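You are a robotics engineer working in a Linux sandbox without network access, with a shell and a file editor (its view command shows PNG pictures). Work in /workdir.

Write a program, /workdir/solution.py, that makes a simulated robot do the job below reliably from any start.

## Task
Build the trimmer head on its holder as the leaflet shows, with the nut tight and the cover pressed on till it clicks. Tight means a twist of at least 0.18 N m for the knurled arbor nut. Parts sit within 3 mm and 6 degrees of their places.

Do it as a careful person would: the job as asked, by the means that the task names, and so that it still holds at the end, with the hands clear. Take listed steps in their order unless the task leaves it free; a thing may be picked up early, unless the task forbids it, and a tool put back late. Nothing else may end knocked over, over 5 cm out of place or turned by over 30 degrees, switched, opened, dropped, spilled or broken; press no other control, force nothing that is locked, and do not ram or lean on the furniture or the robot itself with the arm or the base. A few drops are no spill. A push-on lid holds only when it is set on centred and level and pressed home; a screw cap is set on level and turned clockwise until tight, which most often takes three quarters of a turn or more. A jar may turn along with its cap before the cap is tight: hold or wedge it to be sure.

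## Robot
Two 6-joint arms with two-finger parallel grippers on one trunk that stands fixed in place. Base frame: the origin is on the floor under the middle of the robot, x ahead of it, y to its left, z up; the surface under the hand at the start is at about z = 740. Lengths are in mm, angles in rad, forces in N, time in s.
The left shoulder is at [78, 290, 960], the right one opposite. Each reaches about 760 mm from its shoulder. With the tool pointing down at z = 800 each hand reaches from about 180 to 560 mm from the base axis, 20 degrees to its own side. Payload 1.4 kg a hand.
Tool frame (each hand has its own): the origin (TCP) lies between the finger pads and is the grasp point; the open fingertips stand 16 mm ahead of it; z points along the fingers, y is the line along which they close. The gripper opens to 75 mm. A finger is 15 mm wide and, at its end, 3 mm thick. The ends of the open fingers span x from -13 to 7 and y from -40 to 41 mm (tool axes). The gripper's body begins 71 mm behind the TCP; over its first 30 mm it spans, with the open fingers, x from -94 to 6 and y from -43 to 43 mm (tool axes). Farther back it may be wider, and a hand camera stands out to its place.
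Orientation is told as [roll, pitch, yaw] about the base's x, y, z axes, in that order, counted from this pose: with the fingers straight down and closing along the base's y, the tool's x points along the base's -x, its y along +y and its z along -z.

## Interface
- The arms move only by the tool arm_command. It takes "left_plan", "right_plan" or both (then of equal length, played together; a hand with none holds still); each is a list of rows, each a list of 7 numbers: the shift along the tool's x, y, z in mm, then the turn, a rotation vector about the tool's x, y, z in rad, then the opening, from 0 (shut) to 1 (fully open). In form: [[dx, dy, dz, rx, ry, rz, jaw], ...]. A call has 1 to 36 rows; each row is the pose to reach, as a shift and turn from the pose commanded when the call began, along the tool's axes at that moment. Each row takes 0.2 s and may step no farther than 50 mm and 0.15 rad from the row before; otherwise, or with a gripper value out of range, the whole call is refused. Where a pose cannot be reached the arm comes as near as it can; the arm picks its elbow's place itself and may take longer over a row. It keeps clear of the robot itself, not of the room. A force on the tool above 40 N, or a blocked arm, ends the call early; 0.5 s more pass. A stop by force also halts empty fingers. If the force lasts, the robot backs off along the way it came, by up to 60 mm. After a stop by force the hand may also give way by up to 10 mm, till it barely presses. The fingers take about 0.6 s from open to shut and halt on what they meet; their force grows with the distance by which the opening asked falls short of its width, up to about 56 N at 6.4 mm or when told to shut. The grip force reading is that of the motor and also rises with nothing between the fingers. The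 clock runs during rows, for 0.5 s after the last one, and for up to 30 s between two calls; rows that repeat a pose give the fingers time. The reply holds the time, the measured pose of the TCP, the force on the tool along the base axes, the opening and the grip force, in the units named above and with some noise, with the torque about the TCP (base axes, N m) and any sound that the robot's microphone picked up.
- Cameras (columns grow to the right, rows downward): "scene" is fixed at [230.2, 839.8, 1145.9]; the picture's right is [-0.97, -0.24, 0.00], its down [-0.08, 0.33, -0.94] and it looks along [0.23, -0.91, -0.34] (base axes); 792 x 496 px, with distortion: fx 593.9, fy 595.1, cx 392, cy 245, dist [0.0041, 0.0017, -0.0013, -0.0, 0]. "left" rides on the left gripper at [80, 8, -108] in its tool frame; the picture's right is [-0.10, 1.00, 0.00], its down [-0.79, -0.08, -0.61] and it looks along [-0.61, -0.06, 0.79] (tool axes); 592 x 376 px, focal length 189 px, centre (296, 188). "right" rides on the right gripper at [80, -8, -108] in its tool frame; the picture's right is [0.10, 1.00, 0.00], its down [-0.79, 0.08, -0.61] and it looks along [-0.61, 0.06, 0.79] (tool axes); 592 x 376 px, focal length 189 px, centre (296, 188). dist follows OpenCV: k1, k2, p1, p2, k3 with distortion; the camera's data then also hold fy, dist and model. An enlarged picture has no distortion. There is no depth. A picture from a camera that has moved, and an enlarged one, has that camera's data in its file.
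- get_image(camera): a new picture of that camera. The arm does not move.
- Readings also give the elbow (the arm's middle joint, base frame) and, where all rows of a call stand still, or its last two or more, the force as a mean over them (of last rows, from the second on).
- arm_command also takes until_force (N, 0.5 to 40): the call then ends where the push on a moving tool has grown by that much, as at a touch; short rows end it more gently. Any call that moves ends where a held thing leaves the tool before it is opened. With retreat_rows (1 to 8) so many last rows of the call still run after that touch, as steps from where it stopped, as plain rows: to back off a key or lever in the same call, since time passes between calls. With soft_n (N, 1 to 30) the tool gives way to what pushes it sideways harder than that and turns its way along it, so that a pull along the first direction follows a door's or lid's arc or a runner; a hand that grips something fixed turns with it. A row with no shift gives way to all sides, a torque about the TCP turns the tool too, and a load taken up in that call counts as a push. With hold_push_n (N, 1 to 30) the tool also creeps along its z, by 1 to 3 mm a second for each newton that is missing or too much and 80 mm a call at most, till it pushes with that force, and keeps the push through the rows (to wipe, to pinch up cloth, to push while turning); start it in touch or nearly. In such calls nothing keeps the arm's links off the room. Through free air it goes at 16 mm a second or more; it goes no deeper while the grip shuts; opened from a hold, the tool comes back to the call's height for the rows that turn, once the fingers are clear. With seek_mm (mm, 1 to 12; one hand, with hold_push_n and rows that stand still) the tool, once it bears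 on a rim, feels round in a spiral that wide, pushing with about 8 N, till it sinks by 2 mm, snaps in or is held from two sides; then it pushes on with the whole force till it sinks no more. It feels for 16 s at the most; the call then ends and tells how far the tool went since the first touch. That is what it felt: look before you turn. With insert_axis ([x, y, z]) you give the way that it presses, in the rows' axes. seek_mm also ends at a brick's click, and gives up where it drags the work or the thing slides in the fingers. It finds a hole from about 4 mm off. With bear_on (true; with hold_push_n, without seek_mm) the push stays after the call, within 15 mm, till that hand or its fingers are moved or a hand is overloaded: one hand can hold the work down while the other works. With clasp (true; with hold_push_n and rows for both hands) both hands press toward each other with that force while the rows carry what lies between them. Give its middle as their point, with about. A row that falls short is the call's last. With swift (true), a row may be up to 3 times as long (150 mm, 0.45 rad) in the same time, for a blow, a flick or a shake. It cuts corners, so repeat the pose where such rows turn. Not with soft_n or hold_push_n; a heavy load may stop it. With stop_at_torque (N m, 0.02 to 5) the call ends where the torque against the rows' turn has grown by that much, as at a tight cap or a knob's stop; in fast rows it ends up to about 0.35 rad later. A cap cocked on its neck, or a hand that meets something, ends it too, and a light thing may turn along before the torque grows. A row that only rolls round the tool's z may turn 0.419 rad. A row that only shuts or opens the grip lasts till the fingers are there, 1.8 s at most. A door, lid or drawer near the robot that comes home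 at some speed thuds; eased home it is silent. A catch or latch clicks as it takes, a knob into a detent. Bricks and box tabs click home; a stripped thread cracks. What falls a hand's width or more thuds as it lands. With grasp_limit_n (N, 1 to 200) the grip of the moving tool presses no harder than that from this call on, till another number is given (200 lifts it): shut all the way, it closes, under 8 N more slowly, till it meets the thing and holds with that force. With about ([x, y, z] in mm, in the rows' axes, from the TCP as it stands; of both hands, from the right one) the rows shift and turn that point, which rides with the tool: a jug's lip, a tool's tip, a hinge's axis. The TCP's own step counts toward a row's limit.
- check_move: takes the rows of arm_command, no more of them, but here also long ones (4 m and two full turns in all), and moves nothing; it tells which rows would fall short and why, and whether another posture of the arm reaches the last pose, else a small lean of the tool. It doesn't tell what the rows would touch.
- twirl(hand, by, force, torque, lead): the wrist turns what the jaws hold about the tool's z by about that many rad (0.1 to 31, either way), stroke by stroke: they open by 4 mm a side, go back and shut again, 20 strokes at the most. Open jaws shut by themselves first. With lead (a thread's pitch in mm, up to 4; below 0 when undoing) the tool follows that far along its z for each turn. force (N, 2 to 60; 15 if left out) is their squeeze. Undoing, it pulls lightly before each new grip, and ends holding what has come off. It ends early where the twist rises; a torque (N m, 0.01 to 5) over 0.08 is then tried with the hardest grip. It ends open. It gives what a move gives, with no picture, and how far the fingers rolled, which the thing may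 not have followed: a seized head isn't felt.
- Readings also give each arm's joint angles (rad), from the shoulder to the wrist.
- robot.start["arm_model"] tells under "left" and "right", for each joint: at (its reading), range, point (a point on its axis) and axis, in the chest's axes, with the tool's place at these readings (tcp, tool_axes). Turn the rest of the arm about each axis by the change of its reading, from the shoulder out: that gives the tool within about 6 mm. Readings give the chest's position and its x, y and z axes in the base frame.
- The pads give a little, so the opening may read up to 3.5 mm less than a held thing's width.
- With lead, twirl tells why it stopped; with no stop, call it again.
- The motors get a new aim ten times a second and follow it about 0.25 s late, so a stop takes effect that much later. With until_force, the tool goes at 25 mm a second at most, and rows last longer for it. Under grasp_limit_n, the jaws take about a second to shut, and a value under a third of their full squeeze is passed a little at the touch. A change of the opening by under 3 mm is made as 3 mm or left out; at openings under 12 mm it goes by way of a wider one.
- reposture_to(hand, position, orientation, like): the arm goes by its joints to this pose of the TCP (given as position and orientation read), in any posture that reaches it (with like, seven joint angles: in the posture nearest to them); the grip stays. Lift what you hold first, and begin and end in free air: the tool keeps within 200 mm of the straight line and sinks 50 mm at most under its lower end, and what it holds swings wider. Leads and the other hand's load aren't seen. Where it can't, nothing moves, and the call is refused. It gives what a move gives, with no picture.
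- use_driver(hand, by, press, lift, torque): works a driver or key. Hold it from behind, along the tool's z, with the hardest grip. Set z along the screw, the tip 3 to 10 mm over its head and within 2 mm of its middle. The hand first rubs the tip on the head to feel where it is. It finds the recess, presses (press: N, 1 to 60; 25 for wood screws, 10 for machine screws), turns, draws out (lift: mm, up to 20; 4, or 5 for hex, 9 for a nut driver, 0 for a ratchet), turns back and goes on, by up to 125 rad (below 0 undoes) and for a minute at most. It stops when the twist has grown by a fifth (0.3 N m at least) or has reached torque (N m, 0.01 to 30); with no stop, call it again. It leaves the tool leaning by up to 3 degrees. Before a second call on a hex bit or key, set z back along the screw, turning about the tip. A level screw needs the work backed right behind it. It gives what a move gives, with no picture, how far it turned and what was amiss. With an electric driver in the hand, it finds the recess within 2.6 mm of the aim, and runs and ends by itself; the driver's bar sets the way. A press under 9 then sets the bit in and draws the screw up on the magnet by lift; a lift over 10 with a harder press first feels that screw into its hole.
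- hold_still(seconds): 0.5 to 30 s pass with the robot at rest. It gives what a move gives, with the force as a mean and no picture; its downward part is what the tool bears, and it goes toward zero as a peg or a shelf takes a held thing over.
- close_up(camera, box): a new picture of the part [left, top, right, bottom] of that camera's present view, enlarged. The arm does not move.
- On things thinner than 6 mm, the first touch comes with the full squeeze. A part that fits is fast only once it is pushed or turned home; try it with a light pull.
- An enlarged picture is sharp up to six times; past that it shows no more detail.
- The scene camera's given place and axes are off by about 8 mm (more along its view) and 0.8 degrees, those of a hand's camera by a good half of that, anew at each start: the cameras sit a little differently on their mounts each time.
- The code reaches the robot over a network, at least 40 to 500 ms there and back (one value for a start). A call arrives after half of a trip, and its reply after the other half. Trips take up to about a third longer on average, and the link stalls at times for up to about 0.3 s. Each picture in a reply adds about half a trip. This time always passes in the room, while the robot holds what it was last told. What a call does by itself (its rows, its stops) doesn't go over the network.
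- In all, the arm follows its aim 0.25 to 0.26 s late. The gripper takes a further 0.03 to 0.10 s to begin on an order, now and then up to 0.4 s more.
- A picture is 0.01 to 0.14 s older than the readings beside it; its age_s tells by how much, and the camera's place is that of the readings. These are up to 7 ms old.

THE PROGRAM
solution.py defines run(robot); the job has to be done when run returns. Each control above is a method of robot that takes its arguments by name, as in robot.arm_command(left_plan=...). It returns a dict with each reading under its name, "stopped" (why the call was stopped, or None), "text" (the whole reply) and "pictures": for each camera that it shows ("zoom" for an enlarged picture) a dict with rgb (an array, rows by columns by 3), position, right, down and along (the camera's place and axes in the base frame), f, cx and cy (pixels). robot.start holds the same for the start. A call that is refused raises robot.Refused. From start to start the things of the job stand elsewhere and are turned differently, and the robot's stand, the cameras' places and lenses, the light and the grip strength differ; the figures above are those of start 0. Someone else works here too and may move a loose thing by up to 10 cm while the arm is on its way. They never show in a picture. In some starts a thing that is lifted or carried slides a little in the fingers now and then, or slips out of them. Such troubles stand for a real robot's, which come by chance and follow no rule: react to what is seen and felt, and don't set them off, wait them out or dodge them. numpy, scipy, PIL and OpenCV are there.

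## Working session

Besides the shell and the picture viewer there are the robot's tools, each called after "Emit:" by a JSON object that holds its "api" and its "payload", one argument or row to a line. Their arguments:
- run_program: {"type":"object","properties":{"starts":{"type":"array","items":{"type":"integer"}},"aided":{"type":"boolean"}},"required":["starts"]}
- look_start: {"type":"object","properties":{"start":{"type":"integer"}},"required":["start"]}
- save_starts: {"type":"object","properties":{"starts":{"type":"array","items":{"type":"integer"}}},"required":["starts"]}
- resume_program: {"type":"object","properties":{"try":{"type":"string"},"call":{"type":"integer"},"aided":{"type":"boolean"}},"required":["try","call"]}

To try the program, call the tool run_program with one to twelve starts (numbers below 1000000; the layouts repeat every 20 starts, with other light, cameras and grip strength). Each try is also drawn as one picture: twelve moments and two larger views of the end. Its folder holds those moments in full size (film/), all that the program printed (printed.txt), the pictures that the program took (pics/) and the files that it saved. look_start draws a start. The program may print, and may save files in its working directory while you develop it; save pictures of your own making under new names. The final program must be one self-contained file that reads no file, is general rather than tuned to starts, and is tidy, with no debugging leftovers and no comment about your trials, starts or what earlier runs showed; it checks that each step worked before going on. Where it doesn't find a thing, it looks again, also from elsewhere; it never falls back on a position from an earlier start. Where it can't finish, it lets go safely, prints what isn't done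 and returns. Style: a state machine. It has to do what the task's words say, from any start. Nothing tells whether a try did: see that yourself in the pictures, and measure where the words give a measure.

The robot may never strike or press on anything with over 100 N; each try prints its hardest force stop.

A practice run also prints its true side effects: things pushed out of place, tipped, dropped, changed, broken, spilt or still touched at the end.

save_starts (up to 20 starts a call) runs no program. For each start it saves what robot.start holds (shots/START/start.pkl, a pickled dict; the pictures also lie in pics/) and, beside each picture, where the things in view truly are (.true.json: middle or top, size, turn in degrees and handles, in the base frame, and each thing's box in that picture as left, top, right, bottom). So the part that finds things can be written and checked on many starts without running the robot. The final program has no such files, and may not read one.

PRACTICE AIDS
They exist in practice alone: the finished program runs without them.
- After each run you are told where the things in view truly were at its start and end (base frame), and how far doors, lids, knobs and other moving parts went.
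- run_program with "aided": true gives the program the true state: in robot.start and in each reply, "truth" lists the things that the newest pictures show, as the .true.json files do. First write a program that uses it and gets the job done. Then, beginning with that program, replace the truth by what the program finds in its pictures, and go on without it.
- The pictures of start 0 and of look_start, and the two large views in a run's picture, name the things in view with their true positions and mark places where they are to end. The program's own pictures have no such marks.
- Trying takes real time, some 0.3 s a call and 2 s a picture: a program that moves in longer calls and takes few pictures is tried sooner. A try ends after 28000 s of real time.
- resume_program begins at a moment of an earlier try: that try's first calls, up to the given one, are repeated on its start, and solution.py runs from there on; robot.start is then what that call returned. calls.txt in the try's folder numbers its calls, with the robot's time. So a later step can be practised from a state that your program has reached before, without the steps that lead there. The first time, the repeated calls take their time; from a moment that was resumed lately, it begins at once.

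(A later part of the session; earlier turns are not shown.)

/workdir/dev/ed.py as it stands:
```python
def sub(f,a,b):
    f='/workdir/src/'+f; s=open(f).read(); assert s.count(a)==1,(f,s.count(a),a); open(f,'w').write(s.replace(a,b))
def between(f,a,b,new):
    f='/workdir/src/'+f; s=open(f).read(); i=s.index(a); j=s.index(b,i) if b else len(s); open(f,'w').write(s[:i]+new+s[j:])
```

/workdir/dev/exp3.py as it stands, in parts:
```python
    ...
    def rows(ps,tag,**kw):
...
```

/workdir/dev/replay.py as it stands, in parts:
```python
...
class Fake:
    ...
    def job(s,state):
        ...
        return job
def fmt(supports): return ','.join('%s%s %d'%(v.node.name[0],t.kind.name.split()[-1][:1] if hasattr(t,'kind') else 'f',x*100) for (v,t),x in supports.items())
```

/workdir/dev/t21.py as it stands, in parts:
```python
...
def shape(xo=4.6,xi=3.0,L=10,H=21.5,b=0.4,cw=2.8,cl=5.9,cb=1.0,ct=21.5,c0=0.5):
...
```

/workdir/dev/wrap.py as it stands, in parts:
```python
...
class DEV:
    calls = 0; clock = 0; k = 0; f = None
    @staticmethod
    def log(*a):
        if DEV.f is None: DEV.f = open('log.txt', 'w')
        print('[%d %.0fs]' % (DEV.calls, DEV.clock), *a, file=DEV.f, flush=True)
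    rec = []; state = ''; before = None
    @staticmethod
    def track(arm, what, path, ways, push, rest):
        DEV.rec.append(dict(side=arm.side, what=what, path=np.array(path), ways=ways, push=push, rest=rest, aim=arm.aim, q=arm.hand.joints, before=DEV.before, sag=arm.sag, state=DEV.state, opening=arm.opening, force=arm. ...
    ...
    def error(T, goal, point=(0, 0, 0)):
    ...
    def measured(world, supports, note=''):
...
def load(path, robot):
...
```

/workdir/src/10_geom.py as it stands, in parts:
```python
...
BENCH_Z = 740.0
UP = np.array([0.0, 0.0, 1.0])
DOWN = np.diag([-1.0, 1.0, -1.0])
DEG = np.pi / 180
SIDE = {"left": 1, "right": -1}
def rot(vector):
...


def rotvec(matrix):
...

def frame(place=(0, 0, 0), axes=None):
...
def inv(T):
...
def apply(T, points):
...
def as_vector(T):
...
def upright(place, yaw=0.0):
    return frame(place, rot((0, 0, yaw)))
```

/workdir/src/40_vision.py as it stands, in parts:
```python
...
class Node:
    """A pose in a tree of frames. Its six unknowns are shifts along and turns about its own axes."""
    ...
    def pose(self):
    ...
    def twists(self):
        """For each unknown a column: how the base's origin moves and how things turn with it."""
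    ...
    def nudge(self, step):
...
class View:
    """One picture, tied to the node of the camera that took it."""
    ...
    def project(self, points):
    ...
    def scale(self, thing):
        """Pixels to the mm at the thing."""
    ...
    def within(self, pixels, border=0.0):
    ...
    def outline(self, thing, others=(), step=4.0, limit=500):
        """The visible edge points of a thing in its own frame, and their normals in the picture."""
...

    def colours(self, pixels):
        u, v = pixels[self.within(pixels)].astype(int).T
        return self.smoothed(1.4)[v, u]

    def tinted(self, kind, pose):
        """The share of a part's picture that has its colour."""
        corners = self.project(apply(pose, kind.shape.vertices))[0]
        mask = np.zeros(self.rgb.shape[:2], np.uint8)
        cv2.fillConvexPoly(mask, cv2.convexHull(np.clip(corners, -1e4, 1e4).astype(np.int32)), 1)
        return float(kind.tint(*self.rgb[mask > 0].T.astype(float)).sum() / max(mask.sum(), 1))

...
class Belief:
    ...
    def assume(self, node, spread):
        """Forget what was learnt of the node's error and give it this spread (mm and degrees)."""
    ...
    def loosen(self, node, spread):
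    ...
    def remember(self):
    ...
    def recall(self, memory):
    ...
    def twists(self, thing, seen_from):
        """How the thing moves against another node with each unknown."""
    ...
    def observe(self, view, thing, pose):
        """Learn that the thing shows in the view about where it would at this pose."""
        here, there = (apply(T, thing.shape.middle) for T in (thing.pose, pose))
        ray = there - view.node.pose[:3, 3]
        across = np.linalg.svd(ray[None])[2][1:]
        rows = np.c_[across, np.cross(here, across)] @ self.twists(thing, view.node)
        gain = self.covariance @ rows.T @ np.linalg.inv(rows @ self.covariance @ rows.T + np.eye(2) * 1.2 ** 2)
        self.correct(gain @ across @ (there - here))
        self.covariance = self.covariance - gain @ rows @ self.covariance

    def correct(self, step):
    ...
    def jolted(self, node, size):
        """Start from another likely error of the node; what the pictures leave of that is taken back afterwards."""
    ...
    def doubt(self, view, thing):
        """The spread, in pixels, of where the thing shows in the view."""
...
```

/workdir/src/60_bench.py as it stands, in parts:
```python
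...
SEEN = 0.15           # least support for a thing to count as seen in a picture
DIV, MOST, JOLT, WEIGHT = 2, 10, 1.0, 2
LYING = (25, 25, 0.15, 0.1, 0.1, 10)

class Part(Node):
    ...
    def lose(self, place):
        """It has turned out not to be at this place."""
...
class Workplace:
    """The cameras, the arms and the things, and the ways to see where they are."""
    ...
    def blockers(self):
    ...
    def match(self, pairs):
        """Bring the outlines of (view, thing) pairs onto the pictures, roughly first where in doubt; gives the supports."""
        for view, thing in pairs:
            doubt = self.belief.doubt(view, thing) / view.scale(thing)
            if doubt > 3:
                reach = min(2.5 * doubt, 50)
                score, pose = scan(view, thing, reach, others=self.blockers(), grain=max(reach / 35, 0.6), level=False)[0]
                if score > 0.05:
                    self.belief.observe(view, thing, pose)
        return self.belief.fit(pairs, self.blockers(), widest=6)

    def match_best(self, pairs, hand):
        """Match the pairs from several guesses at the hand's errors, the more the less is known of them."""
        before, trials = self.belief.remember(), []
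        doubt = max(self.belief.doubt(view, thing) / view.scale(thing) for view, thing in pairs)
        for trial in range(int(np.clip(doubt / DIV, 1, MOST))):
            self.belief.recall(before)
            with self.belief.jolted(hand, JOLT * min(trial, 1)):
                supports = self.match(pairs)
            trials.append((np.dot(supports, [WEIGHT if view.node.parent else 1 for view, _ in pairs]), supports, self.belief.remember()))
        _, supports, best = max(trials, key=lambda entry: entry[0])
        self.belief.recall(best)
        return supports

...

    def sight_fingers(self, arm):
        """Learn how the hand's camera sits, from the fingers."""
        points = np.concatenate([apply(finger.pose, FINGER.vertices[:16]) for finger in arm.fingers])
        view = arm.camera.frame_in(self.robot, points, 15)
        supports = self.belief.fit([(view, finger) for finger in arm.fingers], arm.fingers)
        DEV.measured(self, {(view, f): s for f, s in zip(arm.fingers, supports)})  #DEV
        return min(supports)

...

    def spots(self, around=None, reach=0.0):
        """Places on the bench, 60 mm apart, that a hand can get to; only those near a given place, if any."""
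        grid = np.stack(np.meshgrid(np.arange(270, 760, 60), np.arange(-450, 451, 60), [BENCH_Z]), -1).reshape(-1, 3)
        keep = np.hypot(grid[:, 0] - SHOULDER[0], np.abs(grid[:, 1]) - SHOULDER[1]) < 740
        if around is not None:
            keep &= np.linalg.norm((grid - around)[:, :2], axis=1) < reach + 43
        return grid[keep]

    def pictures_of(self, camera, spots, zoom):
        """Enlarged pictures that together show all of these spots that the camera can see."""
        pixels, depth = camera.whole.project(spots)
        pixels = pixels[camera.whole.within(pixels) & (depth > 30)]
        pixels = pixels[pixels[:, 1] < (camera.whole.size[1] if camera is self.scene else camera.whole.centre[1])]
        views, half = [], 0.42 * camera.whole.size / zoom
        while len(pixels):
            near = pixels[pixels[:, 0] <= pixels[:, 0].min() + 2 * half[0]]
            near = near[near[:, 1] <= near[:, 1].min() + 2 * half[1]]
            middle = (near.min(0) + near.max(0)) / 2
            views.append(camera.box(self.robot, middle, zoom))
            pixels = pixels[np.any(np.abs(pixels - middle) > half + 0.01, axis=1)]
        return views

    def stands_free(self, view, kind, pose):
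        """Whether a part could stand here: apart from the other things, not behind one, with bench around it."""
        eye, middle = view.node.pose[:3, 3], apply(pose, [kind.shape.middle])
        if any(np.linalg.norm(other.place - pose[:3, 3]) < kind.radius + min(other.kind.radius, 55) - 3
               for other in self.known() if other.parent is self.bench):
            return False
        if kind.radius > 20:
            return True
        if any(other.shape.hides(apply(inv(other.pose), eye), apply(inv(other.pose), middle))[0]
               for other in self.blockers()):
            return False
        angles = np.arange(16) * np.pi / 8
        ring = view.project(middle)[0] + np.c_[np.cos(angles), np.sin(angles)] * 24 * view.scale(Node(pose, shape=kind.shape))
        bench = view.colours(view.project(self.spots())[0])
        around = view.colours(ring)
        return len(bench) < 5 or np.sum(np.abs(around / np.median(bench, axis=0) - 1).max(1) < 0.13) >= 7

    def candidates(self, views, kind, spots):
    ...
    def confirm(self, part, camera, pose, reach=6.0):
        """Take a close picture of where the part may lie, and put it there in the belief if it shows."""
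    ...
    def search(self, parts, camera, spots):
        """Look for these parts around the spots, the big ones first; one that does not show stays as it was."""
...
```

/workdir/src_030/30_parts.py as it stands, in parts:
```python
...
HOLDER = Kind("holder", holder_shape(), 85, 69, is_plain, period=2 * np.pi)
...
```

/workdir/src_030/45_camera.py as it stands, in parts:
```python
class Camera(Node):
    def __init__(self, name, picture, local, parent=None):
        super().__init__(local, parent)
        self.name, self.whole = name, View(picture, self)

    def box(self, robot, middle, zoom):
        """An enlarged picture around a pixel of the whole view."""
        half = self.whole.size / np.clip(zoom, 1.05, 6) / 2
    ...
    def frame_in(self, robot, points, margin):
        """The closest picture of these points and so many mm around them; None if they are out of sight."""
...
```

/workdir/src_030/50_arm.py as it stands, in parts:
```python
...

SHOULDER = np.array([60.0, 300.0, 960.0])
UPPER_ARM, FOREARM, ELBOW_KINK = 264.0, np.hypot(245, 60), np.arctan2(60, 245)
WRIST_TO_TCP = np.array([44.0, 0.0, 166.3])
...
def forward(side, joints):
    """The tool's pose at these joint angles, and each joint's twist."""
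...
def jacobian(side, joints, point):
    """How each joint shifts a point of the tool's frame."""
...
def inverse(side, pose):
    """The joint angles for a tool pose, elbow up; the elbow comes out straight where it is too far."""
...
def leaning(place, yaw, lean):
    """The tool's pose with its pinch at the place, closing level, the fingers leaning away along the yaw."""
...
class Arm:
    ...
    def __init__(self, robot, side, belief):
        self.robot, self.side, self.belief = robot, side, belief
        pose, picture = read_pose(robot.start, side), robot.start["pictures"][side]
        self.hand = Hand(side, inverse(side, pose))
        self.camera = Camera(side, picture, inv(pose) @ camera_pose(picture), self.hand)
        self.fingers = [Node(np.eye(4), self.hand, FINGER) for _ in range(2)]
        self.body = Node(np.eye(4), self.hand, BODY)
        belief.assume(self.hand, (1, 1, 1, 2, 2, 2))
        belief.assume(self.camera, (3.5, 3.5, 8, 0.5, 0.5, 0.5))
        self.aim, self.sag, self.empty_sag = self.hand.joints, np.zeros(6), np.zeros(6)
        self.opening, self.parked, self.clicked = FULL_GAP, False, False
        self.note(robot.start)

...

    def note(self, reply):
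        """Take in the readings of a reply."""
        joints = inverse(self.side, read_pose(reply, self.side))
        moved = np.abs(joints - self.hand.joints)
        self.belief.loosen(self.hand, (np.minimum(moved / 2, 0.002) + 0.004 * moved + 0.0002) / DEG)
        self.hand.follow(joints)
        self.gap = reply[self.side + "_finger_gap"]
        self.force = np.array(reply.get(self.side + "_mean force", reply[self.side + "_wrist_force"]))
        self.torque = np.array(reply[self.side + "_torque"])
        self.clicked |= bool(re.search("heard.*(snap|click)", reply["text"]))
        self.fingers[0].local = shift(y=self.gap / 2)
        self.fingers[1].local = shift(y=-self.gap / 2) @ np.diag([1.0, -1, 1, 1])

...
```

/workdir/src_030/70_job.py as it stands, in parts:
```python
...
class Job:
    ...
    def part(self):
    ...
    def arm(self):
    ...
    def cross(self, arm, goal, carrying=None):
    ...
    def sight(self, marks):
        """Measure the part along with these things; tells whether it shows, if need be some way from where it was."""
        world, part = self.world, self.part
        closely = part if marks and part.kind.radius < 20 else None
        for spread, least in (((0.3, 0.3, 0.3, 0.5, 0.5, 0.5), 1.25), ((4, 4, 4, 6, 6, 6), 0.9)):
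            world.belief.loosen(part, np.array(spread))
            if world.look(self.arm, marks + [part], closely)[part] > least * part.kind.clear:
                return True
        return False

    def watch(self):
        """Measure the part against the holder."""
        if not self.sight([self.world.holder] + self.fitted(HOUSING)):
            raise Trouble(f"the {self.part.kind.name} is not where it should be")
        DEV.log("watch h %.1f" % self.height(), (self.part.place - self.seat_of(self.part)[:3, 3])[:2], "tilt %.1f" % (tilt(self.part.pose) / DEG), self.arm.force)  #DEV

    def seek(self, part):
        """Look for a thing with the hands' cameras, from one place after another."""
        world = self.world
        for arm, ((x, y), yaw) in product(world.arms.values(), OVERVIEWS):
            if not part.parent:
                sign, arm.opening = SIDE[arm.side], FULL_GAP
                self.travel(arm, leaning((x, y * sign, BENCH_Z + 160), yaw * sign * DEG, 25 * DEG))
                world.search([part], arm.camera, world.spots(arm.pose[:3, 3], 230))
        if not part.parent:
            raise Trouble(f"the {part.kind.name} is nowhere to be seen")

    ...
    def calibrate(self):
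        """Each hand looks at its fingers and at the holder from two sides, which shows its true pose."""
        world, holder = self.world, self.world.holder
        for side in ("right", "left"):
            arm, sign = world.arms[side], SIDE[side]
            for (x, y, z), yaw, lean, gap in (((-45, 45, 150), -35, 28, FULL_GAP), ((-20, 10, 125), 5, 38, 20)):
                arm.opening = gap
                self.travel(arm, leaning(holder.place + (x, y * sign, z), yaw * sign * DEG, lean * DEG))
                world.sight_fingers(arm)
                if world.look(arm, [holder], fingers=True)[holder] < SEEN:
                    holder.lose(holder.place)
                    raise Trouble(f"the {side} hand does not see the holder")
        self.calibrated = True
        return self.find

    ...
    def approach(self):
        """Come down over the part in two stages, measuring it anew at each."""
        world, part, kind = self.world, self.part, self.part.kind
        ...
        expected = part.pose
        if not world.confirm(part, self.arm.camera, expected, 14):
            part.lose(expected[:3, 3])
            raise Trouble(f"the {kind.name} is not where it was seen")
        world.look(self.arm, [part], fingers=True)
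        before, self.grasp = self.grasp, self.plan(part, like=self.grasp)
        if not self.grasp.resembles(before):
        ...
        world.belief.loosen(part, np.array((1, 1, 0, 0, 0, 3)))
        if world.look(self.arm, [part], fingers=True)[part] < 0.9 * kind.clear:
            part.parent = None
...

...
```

```bash
cd /workdir && cat > /tmp/e2.py <<'EOF'
from ed import *
sub('40_vision.py','''        rows = np.c_[across, np.cross(here, across)] @ self.twists(thing, view.node)
        gain = self.covariance @ rows.T @ np.linalg.inv(rows @ self.covariance @ rows.T + np.eye(2) * 1.2 ** 2)
        self.correct(gain @ across @ (there - here))
        self.covariance = self.covariance - gain @ rows @ self.covariance
''','''        self.learn(np.c_[across, np.cross(here, across)] @ self.twists(thing, view.node), across @ (there - here), 1.2)

    def learn(self, rows, values, spread):
        """Learn that these weighted sums of the unknowns have these values, within the spread."""
        gain = self.covariance @ rows.T @ np.linalg.inv(rows @ self.covariance @ rows.T + np.eye(len(rows)) * spread ** 2)
        self.correct(gain @ values)
        self.covariance = self.covariance - gain @ rows @ self.covariance

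    def tie(self, node, rows, spread):
        """Learn that these weighted sums of one node's unknowns are nil, within the spread."""
        self.learn(rows @ np.eye(len(self.covariance))[self.blocks[node]], np.zeros(len(rows)), spread)
''')
sub('50_arm.py','''        belief.assume(self.hand, (1, 1, 1, 2, 2, 2))
        belief.assume(self.camera, (3.5, 3.5, 8, 0.5, 0.5, 0.5))
''','''        self.doubt_readings()
''')
sub('50_arm.py','''    def note(self, reply):''','''    def doubt_readings(self):
        """The joints may be off by degrees, but so that the fingertips are off by millimetres at an easy pose."""
        self.hand.nudge(-self.hand.offsets)
        self.belief.assume(self.hand, (1.5, 2.5, 3.5, 4, 2.5, 2.5))
        easy = inverse(self.side, frame((300, 220 * SIDE[self.side], 820), DOWN))
        self.belief.tie(self.hand, jacobian(self.side, easy, np.zeros(3)), 8)
        self.belief.assume(self.camera, (3.5, 3.5, 8, 0.5, 0.5, 0.5))

    def note(self, reply):''')
EOF
PYTHONPATH=dev python /tmp/e2.py
cat > dev/t26.py <<'EOF'
import os; os.environ['OMP_NUM_THREADS']='1'; os.environ['OPENBLAS_NUM_THREADS']='1'
import replay
from replay import *
cv2.setNumThreads(1)
G=replay.__dict__
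def one(d,ref=None,rng=None,k=1.0,**opt):
    G.update(opt)
    f=Fake(d); job=f.job('calibrate'); LOG.clear(); w=job.world; w.belief.random=np.random.default_rng(0)
    for s,a in w.arms.items():
        a.doubt_readings(); b=w.belief.blocks[a.hand]
        if ref: a.hand.nudge(ref[s]-k*rng.multivariate_normal(np.zeros(6),w.belief.covariance[b,b]))
    try: job.calibrate()
    except Trouble as e: pass
    hs=[x for s in LOG for (v,t),x in s.items() if t is w.holder and v.node.parent]
    return hs,{s:a.hand.offsets for s,a in w.arms.items()},[fmt(s) for s in LOG if len(s)>2]
D=sorted(glob.glob('/workdir/runs/030_*'))
if __name__=='__main__':
    ref={}
    for d in D:
        t0=time.time(); hs,off,l=one(d); ref[d]=off
        print(d[-2:],' | '.join(l),'%.0fs'%(time.time()-t0),[(o/DEG).round(1).tolist() for o in off.values()][::-1])
    pickle.dump(ref,open('/tmp/ref.pkl','wb'))
EOF
cat > dev/t29.py <<'EOF'
from t26 import *
ref=pickle.load(open('/tmp/ref.pkl','rb'))
for opt in eval(sys.argv[1]):
    rng=np.random.default_rng(1); bad=[]; n=0; t0=time.time()
    for d in D:
        for rep in range(4):
            hs,off,l=one(d,ref[d],rng,**opt); n+=1
            err=[]
            for s in SIDE:
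                q=inverse(s,leaning((530,10*SIDE[s],865),5*DEG*SIDE[s],38*DEG))
                e=DEV.error(forward(s,q+off[s])[0],forward(s,q+ref[d][s])[0]); err.append((np.linalg.norm(e[:3]),np.linalg.norm(e[3:])))
            if len(hs)<4 or min(hs)<0.36: bad.append('%s %s err %s'%(d[-2:],np.round(hs,2),np.round(err,1).tolist()))
    print(opt,len(bad),'of',n,'%.0fs'%(time.time()-t0)); print('\n'.join('    '+b for b in bad[:8]),flush=True)
EOF
cd dev && python t26.py && (python t29.py "[dict(MOST=1)]" > /tmp/a.txt & python t29.py "[dict(MOST=10)]" > /tmp/b.txt; wait; cat /tmp/a.txt /tmp/b.txt)
```

```text
43 rh 53,sh 48,sf 75,sf 64 | rh 52,sh 47,sf 37,sf 73 | lh 51,sh 48,sf 71,sf 77 | lh 49,sh 47,sf 34,sf 50 3s [[1.4, -1.1, 1.8, -2.5, 3.4, -1.4], [0.0, 1.8, -2.5, 2.1, 0.9, -0.3]]
45 rh 45,sh 51,sf 67,sf 68 | rh 42,sh 49,sf 57,sf 65 | lh 48,sh 50,sf 81,sf 58 | lh 44,sh 50,sf 51 2s [[-1.2, 1.0, -0.5, 3.0, -1.3, -0.8], [0.4, -0.2, 0.8, 0.6, 0.7, -2.8]]
46 rh 46,sh 52,sf 75,sf 64 | rh 44,sh 51,sf 54,sf 19 | lh 48,sh 51,sf 79,sf 50 | lh 48,sh 52,sf 55 2s [[0.0, -2.6, 4.3, -5.4, -0.5, -3.4], [0.5, 1.0, -1.7, -0.9, 0.9, -0.5]]
47 rh 45,sh 56,sf 56,sf 45 | rh 44,sh 53,sf 61,sf 46 | lh 49,sh 53,sf 80,sf 30 | lh 46,sh 51,sf 69 2s [[-0.5, -0.7, 1.2, -0.3, 1.4, -0.1], [2.0, -1.0, 1.6, -3.2, 2.7, 0.8]]
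48 rh 45,sh 52,sf 75,sf 71 | rh 39,sh 51,sf 70,sf 39 | lh 53,sh 52,sf 72 | lh 47,sh 50,sf 29,sf 55 2s [[-2.5, 6.4, -10.0, 9.4, -2.2, -1.1], [-0.5, -0.9, 1.6, -2.1, -0.4, -2.9]]
49 rh 51,sh 52,sf 81,sf 73 | rh 47,sh 52,sf 42 | lh 47,sh 52,sf 51,sf 82 | lh 45,sh 51,sf 42 3s [[0.4, -0.7, 1.6, -2.3, 0.4, -1.5], [0.0, -0.9, 2.0, -2.0, 0.4, 0.6]]
50 rh 57,sh 55,sf 74,sf 68 | rh 51,sh 52,sf 35,sf 63 | lh 52,sh 53,sf 86,sf 85 | lh 51,sh 52,sf 77 2s [[0.7, 2.6, -3.2, 3.2, 4.2, -1.4], [0.0, -1.0, 2.1, -1.5, 0.1, 3.9]]
51 rh 48,sh 54,sf 75,sf 73 | rh 47,sh 51,sf 65 | lh 47,sh 51,sf 70,sf 86 | lh 45,sh 51,sf 61 2s [[-1.2, 2.4, -3.4, 2.4, 0.9, -2.3], [1.4, -2.1, 3.8, -6.1, 0.9, -0.9]]
52 rh 55,sh 55,sf 73,sf 79 | rh 53,sh 54,sf 59,sf 83 | lh 52,sh 55,sf 61,sf 83 | lh 47,sh 53,sf 44 2s [[-0.2, 2.4, -3.1, 3.9, 1.5, -0.4], [-0.8, 0.9, -0.6, 2.4, -0.6, -0.1]]
53 rh 45,sh 56,sf 62,sf 74 | rh 45,sh 54,sf 63,sf 29 | lh 47,sh 53,sf 81,sf 56 | lh 44,sh 53,sf 68,sf 60 2s [[-0.5, 2.0, -3.2, 2.2, -0.1, -3.6], [0.7, -1.2, 1.9, -3.0, 1.3, -0.2]]
54 rh 52,sh 49,sf 44,sf 53 | rh 52,sh 48,sf 72,sf 61 | lh 51,sh 51,sf 76 | lh 51,sh 50,sf 77,sf 2 3s [[-0.7, -0.1, 0.6, -1.4, -1.9, -1.8], [0.3, -0.1, 0.4, -1.2, 1.1, -0.6]]
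55 rh 44,sh 52,sf 80 | rh 43,sh 49,sf 43,sf 67 | lh 49,sh 51,sf 50,sf 78 | lh 44,sh 49,sf 62 2s [[-0.7, 0.6, -0.3, 1.4, -0.2, -0.3], [0.5, -1.2, 2.2, -2.0, -0.6, -4.3]]
{'MOST': 1} 6 of 48 43s
    46 [0.48 0.44 0.19 0.22] err [[7.8, 3.3], [5.0, 0.3]]
    48 [0.46 0.15 0.35 0.4 ] err [[7.7, 0.6], [4.1, 0.9]]
    48 [0.46 0.18 0.31 0.43] err [[4.7, 0.2], [2.1, 0.7]]
    48 [0.46 0.14 0.54 0.47] err [[5.0, 0.1], [3.8, 1.0]]
    48 [0.46 0.15 0.54 0.47] err [[3.8, 0.1], [4.0, 0.4]]
    49 [0.06 0.47 0.48 0.45] err [[1.2, 0.1], [1.2, 0.2]]
{'MOST': 10} 6 of 48 117s
    48 [0.46 0.15 0.54 0.47] err [[6.1, 0.1], [2.9, 0.8]]
    48 [0.46 0.17 0.53 0.47] err [[4.6, 0.1], [1.2, 0.5]]
    48 [0.46 0.14 0.54 0.47] err [[4.3, 0.0], [3.5, 1.1]]
    48 [0.46 0.12 0.54 0.47] err [[3.8, 0.1], [3.3, 1.0]]
    49 [0.13 0.47 0.48 0.45] err [[1.3, 0.2], [1.3, 0.1]]
    55 [0.27 0.38 0.49 0.46] err [[5.7, 0.2], [5.2, 1.1]]
```

```bash
cd /workdir/dev && cat > t30.py <<'EOF'
from t26 import *
G.update(MOST=6)
def two(d,jp,tp):
    f=Fake(d); job=f.job('calibrate'); LOG.clear(); w=job.world; w.belief.random=np.random.default_rng(0); T={}
    for s,a in w.arms.items():
        w.belief.assume(a.hand,jp); t=T[s]=Node(np.eye(4),a.hand); w.belief.assume(t,tp)
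        for n in [a.camera,a.body]+a.fingers: n.parent=t
    try: job.calibrate()
    except Trouble as e: pass
    hs=[x for s in LOG for (v,t),x in s.items() if t is w.holder and v.node.parent]
    print(d[-2:],np.round(hs,2),*['| %s %s'%((w.arms[s].hand.offsets/DEG).round(1).tolist(),(as_vector(T[s].local)/Node.units).round(1).tolist()) for s in ('right','left')])
for d in D: two(d,*eval(sys.argv[1]))
EOF
(python t30.py "(1,1,1,2,2,2),(4,4,4,2,2,2)" > /tmp/a.txt & python t30.py "(.3,.3,.3,.3,.3,.3),(4,4,4,3,3,3)" > /tmp/b.txt; wait; cat /tmp/a.txt; echo; cat /tmp/b.txt)
```

```text
43 [0.53 0.51 0.51 0.48] | [1.6, -0.4, 0.3, -1.4, 3.0, -0.7] [1.5, -1.3, -0.7, 0.6, -0.6, -0.1] | [-0.1, 1.0, -0.6, 1.1, 1.4, -0.5] [-0.7, -1.3, -1.4, 0.7, -0.0, -0.0]
45 [0.45 0.43 0.49 0.45] | [-1.1, 0.8, 0.1, 2.9, -1.0, -0.2] [0.5, 1.4, -1.8, -0.0, -0.2, -0.3] | [0.3, -0.1, 0.6, 1.1, 0.6, -1.5] [2.2, 0.6, -1.4, 0.3, -0.5, 1.5]
46 [0.46 0.45 0.49 0.49] | [-0.1, -1.3, 0.9, -2.7, -0.7, -2.0] [6.0, -4.4, 0.6, 0.0, -1.1, -1.4] | [0.6, 1.1, -1.3, -1.1, 0.7, 0.3] [-1.8, -2.1, -1.8, -0.6, -0.3, 0.2]
47 [0.46 0.44 0.5  0.49] | [-0.7, -0.3, 0.4, 0.3, 1.1, -0.5] [2.2, -0.7, -0.5, 0.2, -0.3, 0.3] | [1.8, -0.2, 0.0, -2.0, 1.9, 0.4] [0.7, -0.8, -0.8, -0.6, -0.9, -0.5]
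48 [0.46 0.4  0.54 0.48] | [-2.2, 2.9, -1.9, 4.5, -0.3, -0.5] [-8.0, 8.8, -2.7, -2.0, 1.0, -0.7] | [-0.4, -0.3, 0.4, -0.9, 0.1, -1.2] [3.9, 1.6, -1.6, 0.2, -0.7, 0.9]
49 [0.52 0.47 0.48 0.45] | [0.3, 0.0, -0.1, -0.8, 0.1, -0.5] [2.1, 0.2, -1.0, 0.2, -0.8, -0.6] | [-0.1, -0.5, 0.6, -0.9, 0.4, 0.0] [3.9, 0.4, 0.1, 0.4, -0.3, -0.3]
50 [0.57 0.53 0.53 0.51] | [0.2, 1.2, -0.3, 1.7, 4.1, -0.5] [-0.3, 1.0, -2.7, -0.1, -0.0, -1.0] | [0.3, -0.1, 0.8, -0.6, -0.3, 3.2] [0.9, -2.6, -3.0, -0.2, -0.8, -0.9]
51 [0.49 0.47 0.48 0.4 ] | [-1.3, 1.6, -1.4, 1.5, 1.5, -0.8] [-0.9, 1.3, -2.9, -0.8, -0.1, -1.5] | [1.5, -1.0, 0.7, -3.5, 0.7, 0.5] [5.2, 1.1, 0.7, -0.1, -0.8, 1.0]
52 [0.56 0.53 0.53 0.47] | [0.4, 1.4, -0.6, 2.5, 2.1, 1.3] [-1.8, 3.1, -1.5, -0.1, 0.3, -0.9] | [-1.0, 0.0, 0.7, 2.1, -0.1, -0.3] [3.8, 0.1, -1.4, 1.0, -0.2, 0.4]
53 [0.45 0.45 0.47 0.46] | [-0.6, 0.8, -0.5, 0.7, 0.1, -1.9] [-0.3, 0.0, -1.5, -0.3, 0.3, -1.9] | [0.7, -0.4, 0.2, -1.5, 0.4, 0.2] [2.0, 0.2, -1.1, -1.0, -0.9, 0.0]
54 [0.53 0.51 0.52 0.51] | [-0.6, 0.2, -0.0, -0.9, -1.7, -1.1] [0.9, 0.7, 0.4, -0.2, -0.1, -0.7] | [0.1, -0.0, 0.0, -0.9, 1.1, -0.5] [1.4, 0.6, -0.2, 0.2, -0.1, 0.3]
55 [0.44 0.43 0.49 0.47] | [-1.0, 0.4, 0.1, 1.3, -0.3, -0.0] [0.6, 0.3, -1.1, 0.1, -0.2, -0.3] | [0.4, -0.3, 0.4, -0.6, -1.4, -2.1] [1.8, 1.3, -0.2, -0.6, -0.8, 2.1]

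43 [0.53 0.45 0.51 0.49] | [0.9, -0.5, -0.3, -0.5, 0.9, -0.0] [2.5, -3.6, -0.5, 2.3, -1.2, -1.1] | [-0.1, 0.8, 0.1, 0.2, 0.5, -0.3] [-1.6, -1.7, -3.0, -0.3, 0.1, 0.5]
45 [0.45 0.42 0.49 0.45] | [-1.2, 1.0, 0.8, 0.9, 0.0, -0.7] [0.6, 3.7, -3.6, -0.9, 1.2, -0.6] | [-0.2, 0.3, 0.5, 0.3, 0.5, -0.3] [2.5, 1.7, -3.4, 0.1, -0.2, 2.9]
46 [0.46 0.43 0.49 0.49] | [0.2, -1.1, -0.4, -0.6, -0.8, 0.4] [6.0, -6.2, 2.7, 0.2, -2.0, -3.2] | [0.6, 0.3, -0.7, -0.6, 0.2, 0.2] [-1.7, -1.1, 1.2, -0.8, -0.7, 0.0]
47 [0.45 0.44 0.5  0.45] | [-0.4, 0.1, 0.0, 0.0, 0.7, -0.2] [1.2, -1.2, -1.8, 0.8, -0.2, 0.2] | [1.2, -0.3, -0.6, -0.7, 0.4, 0.3] [1.3, -0.2, 1.1, -1.6, -1.5, -0.3]
48 [0.46 0.15 0.54 0.48] | [-1.2, 0.8, 0.8, 0.4, 0.4, 0.2] [-1.9, -4.3, 4.0, -2.3, 4.6, 0.9] | [-0.9, -0.2, -0.3, -0.3, 0.1, 0.1] [3.5, 3.8, 1.0, 0.4, -0.7, 2.4]
49 [0.51 0.46 0.48 0.45] | [0.2, -0.1, -0.2, -0.2, -0.1, 0.2] [2.2, -0.8, 0.2, 0.2, -1.1, -1.2] | [0.0, -0.3, -0.1, -0.3, 0.1, 0.1] [4.0, 1.0, 0.4, 0.1, -0.6, -0.5]
50 [0.57 0.42 0.52 0.51] | [-0.2, 0.9, 0.2, 0.1, 2.0, -0.1] [0.3, -2.8, -3.0, 1.9, 0.8, -2.1] | [0.1, 0.1, 0.3, 0.0, -0.3, 0.2] [0.7, -4.4, -1.9, -0.4, -1.0, -4.0]
51 [0.49 0.47 0.48 0.33] | [-0.6, 1.1, -0.0, 0.2, 1.2, -0.1] [-2.0, 0.8, -4.2, -0.1, 0.4, -1.8] | [0.9, -0.9, -0.5, -0.8, -0.3, 0.7] [7.5, 0.6, 1.7, -0.8, -2.6, 1.3]
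52 [0.56 0.4  0.53 0.47] | [-0.3, 1.2, 0.6, 0.5, 1.4, -0.2] [-0.8, 2.5, -4.7, 0.6, 0.8, 0.2] | [-0.9, 0.6, 0.8, 0.8, 0.3, -0.4] [3.3, -1.1, -4.4, 1.0, 0.5, 0.5]
53 [0.46 0.45 0.48 0.46] | [-0.3, 0.6, -0.0, 0.1, 0.2, -0.2] [-1.0, -0.7, -1.4, -0.2, 0.5, -3.5] | [0.5, -0.6, -0.3, -0.4, -0.0, 0.1] [3.6, 0.9, 1.1, -1.3, -1.4, -0.1]
54 [0.53 0.53 0.52 0.5 ] | [-0.2, -0.2, -0.1, -0.0, -1.2, -0.1] [1.7, 0.3, 2.4, -0.7, -0.2, -1.4] | [-0.0, -0.2, -0.2, -0.3, 0.4, 0.0] [2.6, 1.8, 0.2, -0.6, -0.6, 0.3]
55 [0.44 0.43 0.49 0.47] | [-0.8, 0.5, 0.3, 0.4, 0.1, -0.3] [0.2, 1.5, -1.7, -0.2, 0.4, -0.3] | [0.2, -0.4, 0.1, 0.0, -1.1, -0.1] [1.7, 2.5, 1.1, -0.2, -1.0, 4.0]
```

```bash
cd /workdir/dev && cat > t31.py <<'EOF'
from t26 import *
G.update(MOST=6)
om=Workplace.measure
def mm(self,pairs,hand):
    v,t=pairs[0]; A=inv(v.node.pose)@t.pose; d=self.belief.doubt(v,t)/v.scale(t)
    r=om(self,pairs,hand); B=inv(v.node.pose)@t.pose
    OUT.append('doubt %4.1f off %4.1f mm %3.1f deg s %.2f'%(d,np.linalg.norm((apply(A,t.shape.middle)-apply(B,t.shape.middle))),np.linalg.norm(rotvec(A[:3,:3].T@B[:3,:3]))/DEG,r.get((v,t),0)))
    return r
Workplace.measure=mm
for d in D:
    OUT=[]; one(d); print(d[-2:],' | '.join(OUT))
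EOF
python t31.py; ls ../runs/030_start48/v0*.jpg | head -20; grep -n "  v0" ../runs/030_start48/log.txt | sed -n 8,20p | cut -c1-120
```

```text
43 doubt 23.1 off 12.6 mm 4.2 deg s 0.53 | doubt  3.1 off  2.1 mm 0.3 deg s 0.52 | doubt 22.7 off  8.3 mm 1.5 deg s 0.51 | doubt  2.9 off  1.2 mm 0.5 deg s 0.50
45 doubt 22.3 off 26.4 mm 3.7 deg s 0.45 | doubt  3.2 off  2.1 mm 0.6 deg s 0.43 | doubt 22.2 off 10.9 mm 3.3 deg s 0.49 | doubt  3.0 off  2.0 mm 0.3 deg s 0.44
46 doubt 22.3 off 17.0 mm 5.6 deg s 0.46 | doubt  3.4 off  5.3 mm 0.3 deg s 0.44 | doubt 22.8 off 15.8 mm 2.0 deg s 0.48 | doubt  2.9 off  1.1 mm 0.4 deg s 0.49
47 doubt 22.1 off 19.4 mm 1.9 deg s 0.46 | doubt  3.1 off  2.5 mm 0.3 deg s 0.44 | doubt 22.6 off 18.1 mm 3.5 deg s 0.50 | doubt  3.0 off  2.5 mm 0.5 deg s 0.47
48 doubt 23.0 off 30.0 mm 7.1 deg s 0.46 | doubt  3.0 off  5.9 mm 0.6 deg s 0.39 | doubt 22.3 off  8.6 mm 2.7 deg s 0.54 | doubt  3.1 off  2.7 mm 0.3 deg s 0.47
49 doubt 22.4 off  7.9 mm 1.9 deg s 0.52 | doubt  3.3 off  3.3 mm 0.6 deg s 0.47 | doubt 22.3 off  5.7 mm 1.6 deg s 0.48 | doubt  3.0 off  3.2 mm 0.2 deg s 0.46
50 doubt 23.3 off 14.7 mm 5.0 deg s 0.57 | doubt  3.0 off  1.0 mm 0.4 deg s 0.52 | doubt 22.4 off  8.8 mm 4.6 deg s 0.53 | doubt  3.1 off  2.5 mm 0.3 deg s 0.51
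51 doubt 23.2 off  8.7 mm 2.3 deg s 0.49 | doubt  3.0 off  0.6 mm 0.5 deg s 0.48 | doubt 22.5 off 22.3 mm 5.6 deg s 0.48 | doubt  3.3 off  6.4 mm 0.3 deg s 0.46
52 doubt 23.8 off 15.8 mm 3.7 deg s 0.55 | doubt  2.9 off  1.5 mm 0.6 deg s 0.53 | doubt 22.2 off 26.2 mm 2.7 deg s 0.53 | doubt  3.1 off  3.0 mm 0.5 deg s 0.47
53 doubt 23.4 off  8.2 mm 3.5 deg s 0.45 | doubt  3.0 off  1.3 mm 0.3 deg s 0.46 | doubt 22.6 off 11.9 mm 3.1 deg s 0.48 | doubt  3.1 off  2.5 mm 0.5 deg s 0.45
54 doubt 23.1 off  6.2 mm 1.9 deg s 0.53 | doubt  3.1 off  2.6 mm 0.4 deg s 0.53 | doubt 22.5 off  8.3 mm 1.7 deg s 0.52 | doubt  3.1 off  2.0 mm 0.3 deg s 0.51
55 doubt 23.1 off 15.6 mm 1.7 deg s 0.44 | doubt  3.3 off  2.1 mm 0.7 deg s 0.44 | doubt 22.5 off  7.9 mm 4.7 deg s 0.49 | doubt  3.1 off  3.1 mm 0.7 deg s 0.46
../runs/030_start48/v001.jpg
../runs/030_start48/v002.jpg
../runs/030_start48/v003.jpg
../runs/030_start48/v004.jpg
../runs/030_start48/v005.jpg
../runs/030_start48/v006.jpg
../runs/030_start48/v007.jpg
../runs/030_start48/v008.jpg
../runs/030_start48/v009.jpg
../runs/030_start48/v010.jpg
../runs/030_start48/v011.jpg
../runs/030_start48/v012.jpg
../runs/030_start48/v013.jpg
../runs/030_start48/v014.jpg
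../runs/030_start48/v015.jpg
../runs/030_start48/v016.jpg
../runs/030_start48/v017.jpg
../runs/030_start48/v018.jpg
../runs/030_start48/v019.jpg
../runs/030_start48/v020.jpg
37:[13 2s]   v008 confirmed s:eyel 100
54:[16 2s]   v009 confirmed s:eyel 100
56:[18 47s]   v010  r:f 75,f 77
57:[20 47s]   v011  r:hold 31 | s:hold 52,f 1,f 9
58:[22 50s]   v012  r:f 57,f 70
59:[24 50s]   v013  r:hold 23 | s:hold 51,f 0,f 28
60:[28 61s]   v014  l:f 74,f 69
61:[30 61s]   v015  l:hold 53 | s:hold 52,f 72,f 73
62:[32 64s]   v016  l:f 67,f 80
63:[34 64s]   v017  l:hold 47 | s:hold 50,f 12,f 64
73:[47 86s]   v018 confirmed s:spoo 100
80:[48 86s]   v019 confirmed s:hous 100
83:[49 86s]   v020 confirmed s:cove 100
```

```bash
cd /workdir && cat > dev/t32.py <<'EOF'
import glob,re,collections,numpy as np,sys
S=collections.defaultdict(list)
for d in sorted(glob.glob('/workdir/runs/%s_*'%sys.argv[1])):
    if d[-2:] in('48',): continue
    st=''
    for l in open(d+'/log.txt'):
        if '== ' in l: st=l.split('== ')[1].strip()
        m=re.search(r'  v\d+  (.*)',l)
        if not m: continue
        views=m[1].split(' | ')
        for k,v in enumerate(views):
            cam,items=v.split(':')
            for it in items.split(','):
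                n,s=it.split(); S[(n,st.split(':')[1][:4],('scene' if cam=='s' else 'hand%d'%k))].append(int(s))
for k in sorted(S):
    if k[0] in('hold','hous') and k[2]!='scene' or k[0][:3]==k[1][:3] : print(k,len(S[k]),np.percentile(S[k],[0,5,25,50,95]).astype(int))
EOF
python dev/t32.py 030
```

```text
('cove', 'cove', 'hand0') 96 [41 42 44 49 60]
('cove', 'cove', 'scene') 96 [31 44 49 51 60]
('cup', 'cup', 'hand0') 99 [35 38 47 54 64]
('cup', 'cup', 'scene') 99 [31 40 48 54 64]
('eyel', 'eyel', 'hand0') 137 [27 33 39 43 49]
('eyel', 'eyel', 'hand1') 83 [30 33 42 46 51]
('eyel', 'eyel', 'scene') 134 [10 26 40 52 67]
('hold', 'cove', 'hand0') 69 [39 45 49 52 59]
('hold', 'cup', 'hand0') 107 [16 43 47 49 55]
('hold', 'eyel', 'hand0') 83 [46 47 50 53 56]
('hold', 'eyel', 'hand1') 34 [10 15 21 24 31]
('hold', 'hous', 'hand0') 54 [43 44 50 52 56]
('hold', 'nut', 'hand0') 104 [13 17 35 49 55]
('hold', 'nut', 'hand1') 15 [14 14 19 24 32]
('hold', 'spoo', 'hand0') 45 [31 41 48 52 58]
('hold', 'spri', 'hand0') 58 [44 45 46 50 61]
('hous', 'cove', 'hand0') 69 [29 33 36 41 48]
('hous', 'eyel', 'hand0') 83 [39 42 45 47 54]
('hous', 'eyel', 'hand1') 83 [32 36 44 50 59]
('hous', 'hous', 'hand0') 84 [20 38 41 44 48]
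('hous', 'hous', 'scene') 84 [25 33 41 44 48]
('hous', 'nut', 'hand0') 104 [29 34 39 43 52]
('hous', 'nut', 'hand1') 104 [13 26 35 40 50]
('hous', 'spoo', 'hand0') 45 [32 36 40 41 50]
('hous', 'spri', 'hand0') 58 [34 35 37 41 50]
('hous', 'spri', 'hand1') 58 [33 33 36 40 47]
('nut', 'nut', 'hand0') 134 [22 39 47 55 69]
('nut', 'nut', 'hand1') 104 [44 49 54 60 73]
('nut', 'nut', 'scene') 132 [26 39 47 54 65]
('spoo', 'spoo', 'hand0') 78 [37 44 48 53 65]
('spoo', 'spoo', 'scene') 78 [23 45 52 54 64]
('spri', 'spri', 'hand0') 94 [ 2  9 28 32 42]
('spri', 'spri', 'hand1') 58 [ 2  5 26 29 36]
('spri', 'spri', 'scene') 88 [ 3  4 30 35 41]
```

```bash
cd /workdir && cat > /tmp/e3.py <<'EOF'
from ed import *
between('60_bench.py','    def match_best(self','    def sight_fingers','''    def match_best(self, pairs, hand, anchors):
        """Match the pairs, and again from other guesses at the hand's errors while none of the anchors shows well."""
        before, trials = self.belief.remember(), []
        for trial in range(12):
            self.belief.recall(before)
            self.belief.loosen(hand, np.full(6, 0.5 if trial else 0))
            with self.belief.jolted(hand, 1 if trial else 0):
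                supports = dict(zip(pairs, self.match(pairs)))
            score = sum(support * (3 if pair in anchors else 1) for pair, support in supports.items())
            trials.append((score * (0.9 if trial else 1), supports, self.belief.remember()))
            if max((supports[pair] for pair in pairs if pair in anchors), default=1) > PLAIN:
                break
        _, supports, best = max(trials, key=lambda entry: entry[0])
        self.belief.recall(best)
        DEV.trials = len(trials)  #DEV
        return supports

    def measure(self, pairs, hand, anchors):
        """Refine the belief with those (view, thing) pairs that show; gives each pair's support."""
        pairs = [(view, thing) for view, thing in pairs if view and len(view.outline(thing, self.blockers())[0]) > 9]
        supports, before = {}, self.belief.remember()
        while pairs:
            supports.update(self.match_best(pairs, hand, anchors))
            if min(supports[pair] for pair in pairs) >= SEEN:
                break
            pairs = [pair for pair in pairs if supports[pair] >= SEEN]
            self.belief.recall(before)
        DEV.measured(self, supports, "x%d" % DEV.trials)  #DEV
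        return supports

    def look(self, arm, marks, part=None, fingers=False):
        """Measure fixed things and a part with the hand's camera and the scene's.

        Gives the best support of a fixed thing in the hand's picture, and that of the part in any picture."""
        things = marks + [part] * bool(part)
        points = np.concatenate([thing.points for thing in things])
        tips = apply(arm.pose, [(0, y, z) for y in (-arm.gap / 2, arm.gap / 2) for z in (-20, 16)])
        views = [arm.camera.frame_in(self.robot, points, 12 + self.doubt(arm.camera, things[0]))]
        if marks and part and part.kind.radius < 20:
            views.append(arm.camera.frame_in(self.robot, np.r_[part.points, part.points - 15 * UP], 10))
        pairs, anchors = list(product(views, things)), list(product(views[:1], marks))
        view = self.scene.frame_in(self.robot, np.r_[tips, points], 12)
        supports = self.measure(pairs + [(view, thing) for thing in things + arm.fingers * fingers], arm.hand, anchors)
        return (max((supports.get(pair, 0) for pair in anchors), default=1),
                max((support for (_, thing), support in supports.items() if thing is part), default=0))

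    def doubt(self, camera, thing):
        """The spread, in mm, of where the thing shows to the camera."""
        return self.belief.doubt(camera.whole, thing) / camera.whole.scale(thing)

''')
sub('60_bench.py','''            doubt = self.belief.doubt(view, thing) / view.scale(thing)
            if doubt > 3:''','''            doubt = self.doubt(view.node, thing)
            if doubt > 3:''')
sub('60_bench.py','DIV, MOST, JOLT, WEIGHT = 2, 10, 1.0, 2\n','PLAIN = 0.38          # the support that leaves no doubt\n')
sub('50_arm.py','(1.5, 2.5, 3.5, 4, 2.5, 2.5)','(1.3, 2, 2.5, 3.5, 2.2, 2.2)')
sub('50_arm.py','np.zeros(3)), 8)','np.zeros(3)), 7)')
sub('50_arm.py','0.004 * moved','0.006 * moved')
between('70_job.py','        closely = part if marks','    def watch','''        for spread, least in (((0.3, 0.3, 0.3, 0.5, 0.5, 0.5), 1.25), ((4, 4, 4, 6, 6, 6), 0.9)):
            world.belief.loosen(part, np.array(spread))
            anchored, shown = world.look(self.arm, marks, part)
            if anchored > HOLDER.clear and shown > least * part.kind.clear:
                return True
        return False

''')
sub('70_job.py','''                if world.look(arm, [holder], fingers=True)[holder] < SEEN:
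                    holder.lose(holder.place)
''','''                if world.look(arm, [holder], fingers=True)[0] < 1.25 * HOLDER.clear:
                    holder.lose(holder.place)
                    arm.doubt_readings()
''')
sub('70_job.py','''        if not world.confirm(part, self.arm.camera, expected, 14):''','''        if not world.confirm(part, self.arm.camera, expected, np.clip(2.5 * world.doubt(self.arm.camera, part), 14, 30)):''')
sub('70_job.py','''        world.look(self.arm, [part], fingers=True)
''','''        world.look(self.arm, [], part, fingers=True)
''')
sub('70_job.py','world.look(self.arm, [part], fingers=True)[part] <','world.look(self.arm, [], part, fingers=True)[1] <')
# white balance
sub('45_camera.py','''        self.name, self.whole = name, View(picture, self)
''','''        self.name, self.whole = name, View(picture, self)
        grey = self.whole.bench_colour(self.whole.rgb)
        self.balance = np.ones(3) if grey is None else grey.mean() / grey
''')
between('40_vision.py','    def colours(self','    def tinted','''    def colours(self, pixels):
        u, v = pixels[self.within(pixels)].astype(int).T
        return cv2.blur(self.rgb, (3, 3))[v, u].astype(float) + 6

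    def bench_colour(self):
        """The colour that the grey bench has in this picture; None if it hardly shows."""
        colours = self.colours(self.project(bench_spots())[0])
        return np.median(colours, axis=0) if len(colours) >= 5 else None

''')
sub('45_camera.py','self.whole.bench_colour(self.whole.rgb)','self.whole.bench_colour()')
sub('40_vision.py','kind.tint(*self.rgb[mask > 0].T.astype(float))','kind.tint(*(self.rgb[mask > 0] * self.node.balance).T)')
between('60_bench.py','    def spots(self','    def pictures_of','')
sub('60_bench.py','''        bench = view.colours(view.project(self.spots())[0])
        around = view.colours(ring)
        return len(bench) < 5 or np.sum(np.abs(around / np.median(bench, axis=0) - 1).max(1) < 0.13) >= 7
''','''        bench = view.bench_colour()
        return bench is None or np.sum(np.abs(view.colours(ring) / bench - 1).max(1) < 0.26) >= 7
''')
sub('50_arm.py','SHOULDER = np.array([60.0, 300.0, 960.0])\n','')
sub('10_geom.py','UP = np.array','SHOULDER = np.array([60.0, 300.0, 960.0])\nUP = np.array')
open('/workdir/src/10_geom.py','a').close()
sub('10_geom.py','''    return frame(place, rot((0, 0, yaw)))
''','''    return frame(place, rot((0, 0, yaw)))


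def bench_spots(around=None, reach=0.0):
    """Places on the bench, 60 mm apart, that a hand can get to; only those near a given place, if any."""
    grid = np.stack(np.meshgrid(np.arange(270, 760, 60), np.arange(-450, 451, 60), [BENCH_Z]), -1).reshape(-1, 3)
    keep = np.hypot(grid[:, 0] - SHOULDER[0], np.abs(grid[:, 1]) - SHOULDER[1]) < 740
    if around is not None:
        keep &= np.linalg.norm((grid - around)[:, :2], axis=1) < reach + 43
    return grid[keep]
''')
import re
f='/workdir/src/70_job.py'; s=open(f).read(); open(f,'w').write(s.replace('world.spots(','bench_spots('))
EOF
PYTHONPATH=dev python /tmp/e3.py; sed -i 's/^    calls = 0; clock = 0/    trials = 0; calls = 0; clock = 0/' dev/wrap.py; grep -n "spots(" src/*.py; sed -i 's/def mm(self,pairs,hand)/def mm(self,pairs,hand,an)/; s/om(self,pairs,hand)/om(self,pairs,hand,an)/' dev/t31.py
cd dev; (python t26.py | cut -c1-200 > /tmp/a.txt; python t29.py "[dict()]" >> /tmp/a.txt); cat /tmp/a.txt
```

```text
src/10_geom.py:81:def bench_spots(around=None, reach=0.0):
src/40_vision.py:98:        colours = self.colours(self.project(bench_spots())[0])
src/70_job.py:223:                world.search([part], arm.camera, bench_spots(arm.pose[:3, 3], 230))
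src/70_job.py:233:        world.search(world.parts + [world.holder], world.scene, bench_spots())
src/70_job.py:259:            world.search(self.todo, world.scene, bench_spots())
43 rh 53,sh 48,sf 74,sf 64 | rh 52,sh 47,sf 37,sf 73 | lh 51,sh 48,sf 72,sf 76 | lh 50,sh 47,sf 36,sf 45 1s [[1.4, -1.1, 1.7, -2.5, 3.4, -1.4], [-0.0, 1.6, -2.2, 1.9, 0.9, -0.4]]
45 rh 45,sh 51,sf 68,sf 66 | rh 42,sh 49,sf 58,sf 66 | lh 48,sh 50,sf 81,sf 58 | lh 44,sh 50,sf 52 1s [[-1.2, 1.4, -1.2, 3.3, -1.3, -1.0], [0.3, -0.1, 0.6, 0.7, 0.7, -2.8]]
46 rh 45,sh 52,sf 74,sf 62 | rh 44,sh 51,sf 51,sf 19 | lh 48,sh 51,sf 79,sf 48 | lh 48,sh 52,sf 56 1s [[0.1, -2.6, 4.3, -5.3, -0.6, -3.5], [0.6, 0.9, -1.5, -0.9, 1.0, -0.4]]
47 rh 46,sh 56,sf 55,sf 44 | rh 44,sh 53,sf 61,sf 46 | lh 49,sh 53,sf 80,sf 29 | lh 48,sh 52,sf 69 1s [[-0.5, -0.5, 0.9, -0.2, 1.4, -0.1], [1.9, -0.9, 1.5, -3.2, 2.7, 0.7]]
48 rh 45,sh 52,sf 74,sf 74 | rh 44,sh 51,sf 62,sf 43 | lh 53,sh 52,sf 71 | lh 47,sh 50,sf 26,sf 57 1s [[-2.5, 5.6, -8.7, 8.7, -2.2, -1.2], [-0.3, -1.1, 2.0, -2.2, -0.4, -2.7]]
49 rh 51,sh 52,sf 81,sf 72 | rh 47,sh 52,sf 43 | lh 47,sh 52,sf 53,sf 79 | lh 45,sh 51,sf 41 1s [[0.4, -0.5, 1.3, -2.1, 0.4, -1.5], [-0.0, -0.9, 1.8, -1.9, 0.4, 0.6]]
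50 rh 57,sh 55,sf 71,sf 68 | rh 52,sh 52,sf 36,sf 60 | lh 52,sh 53,sf 86,sf 84 | lh 51,sh 52,sf 77 1s [[0.7, 2.3, -2.6, 2.9, 4.1, -1.5], [0.1, -0.9, 2.0, -1.5, 0.2, 4.0]]
51 rh 49,sh 54,sf 76,sf 71 | rh 47,sh 51,sf 66 | lh 48,sh 51,sf 70,sf 84 | lh 45,sh 51,sf 64 1s [[-1.1, 2.2, -3.1, 2.3, 0.9, -2.3], [1.5, -2.3, 4.0, -6.1, 1.0, -0.8]]
52 rh 55,sh 55,sf 68,sf 79 | rh 53,sh 54,sf 59,sf 82 | lh 52,sh 55,sf 58,sf 83 | lh 47,sh 53,sf 45 1s [[-0.2, 2.6, -3.3, 3.9, 1.5, -0.4], [-0.9, 0.9, -0.6, 2.3, -0.6, -0.2]]
53 rh 45,sh 56,sf 62,sf 75 | rh 45,sh 54,sf 65,sf 28 | lh 47,sh 52,sf 79,sf 55 | lh 44,sh 53,sf 70,sf 60 1s [[-0.4, 1.7, -2.7, 2.0, -0.1, -3.5], [0.7, -1.5, 2.4, -3.1, 1.4, -0.1]]
54 rh 52,sh 49,sf 41,sf 55 | rh 52,sh 48,sf 71,sf 63 | lh 51,sh 51,sf 75 | lh 51,sh 50,sf 76,sf 4 1s [[-0.6, -0.0, 0.5, -1.3, -1.8, -1.7], [0.2, -0.3, 0.6, -1.3, 1.1, -0.6]]
55 rh 44,sh 52,sf 79 | rh 43,sh 49,sf 45,sf 59 | lh 48,sh 51,sf 51,sf 77 | lh 44,sh 49,sf 62 1s [[-0.9, 0.9, -0.9, 1.6, -0.3, -0.5], [0.4, -0.7, 1.4, -1.8, -0.7, -4.4]]
{} 0 of 48 48s
```

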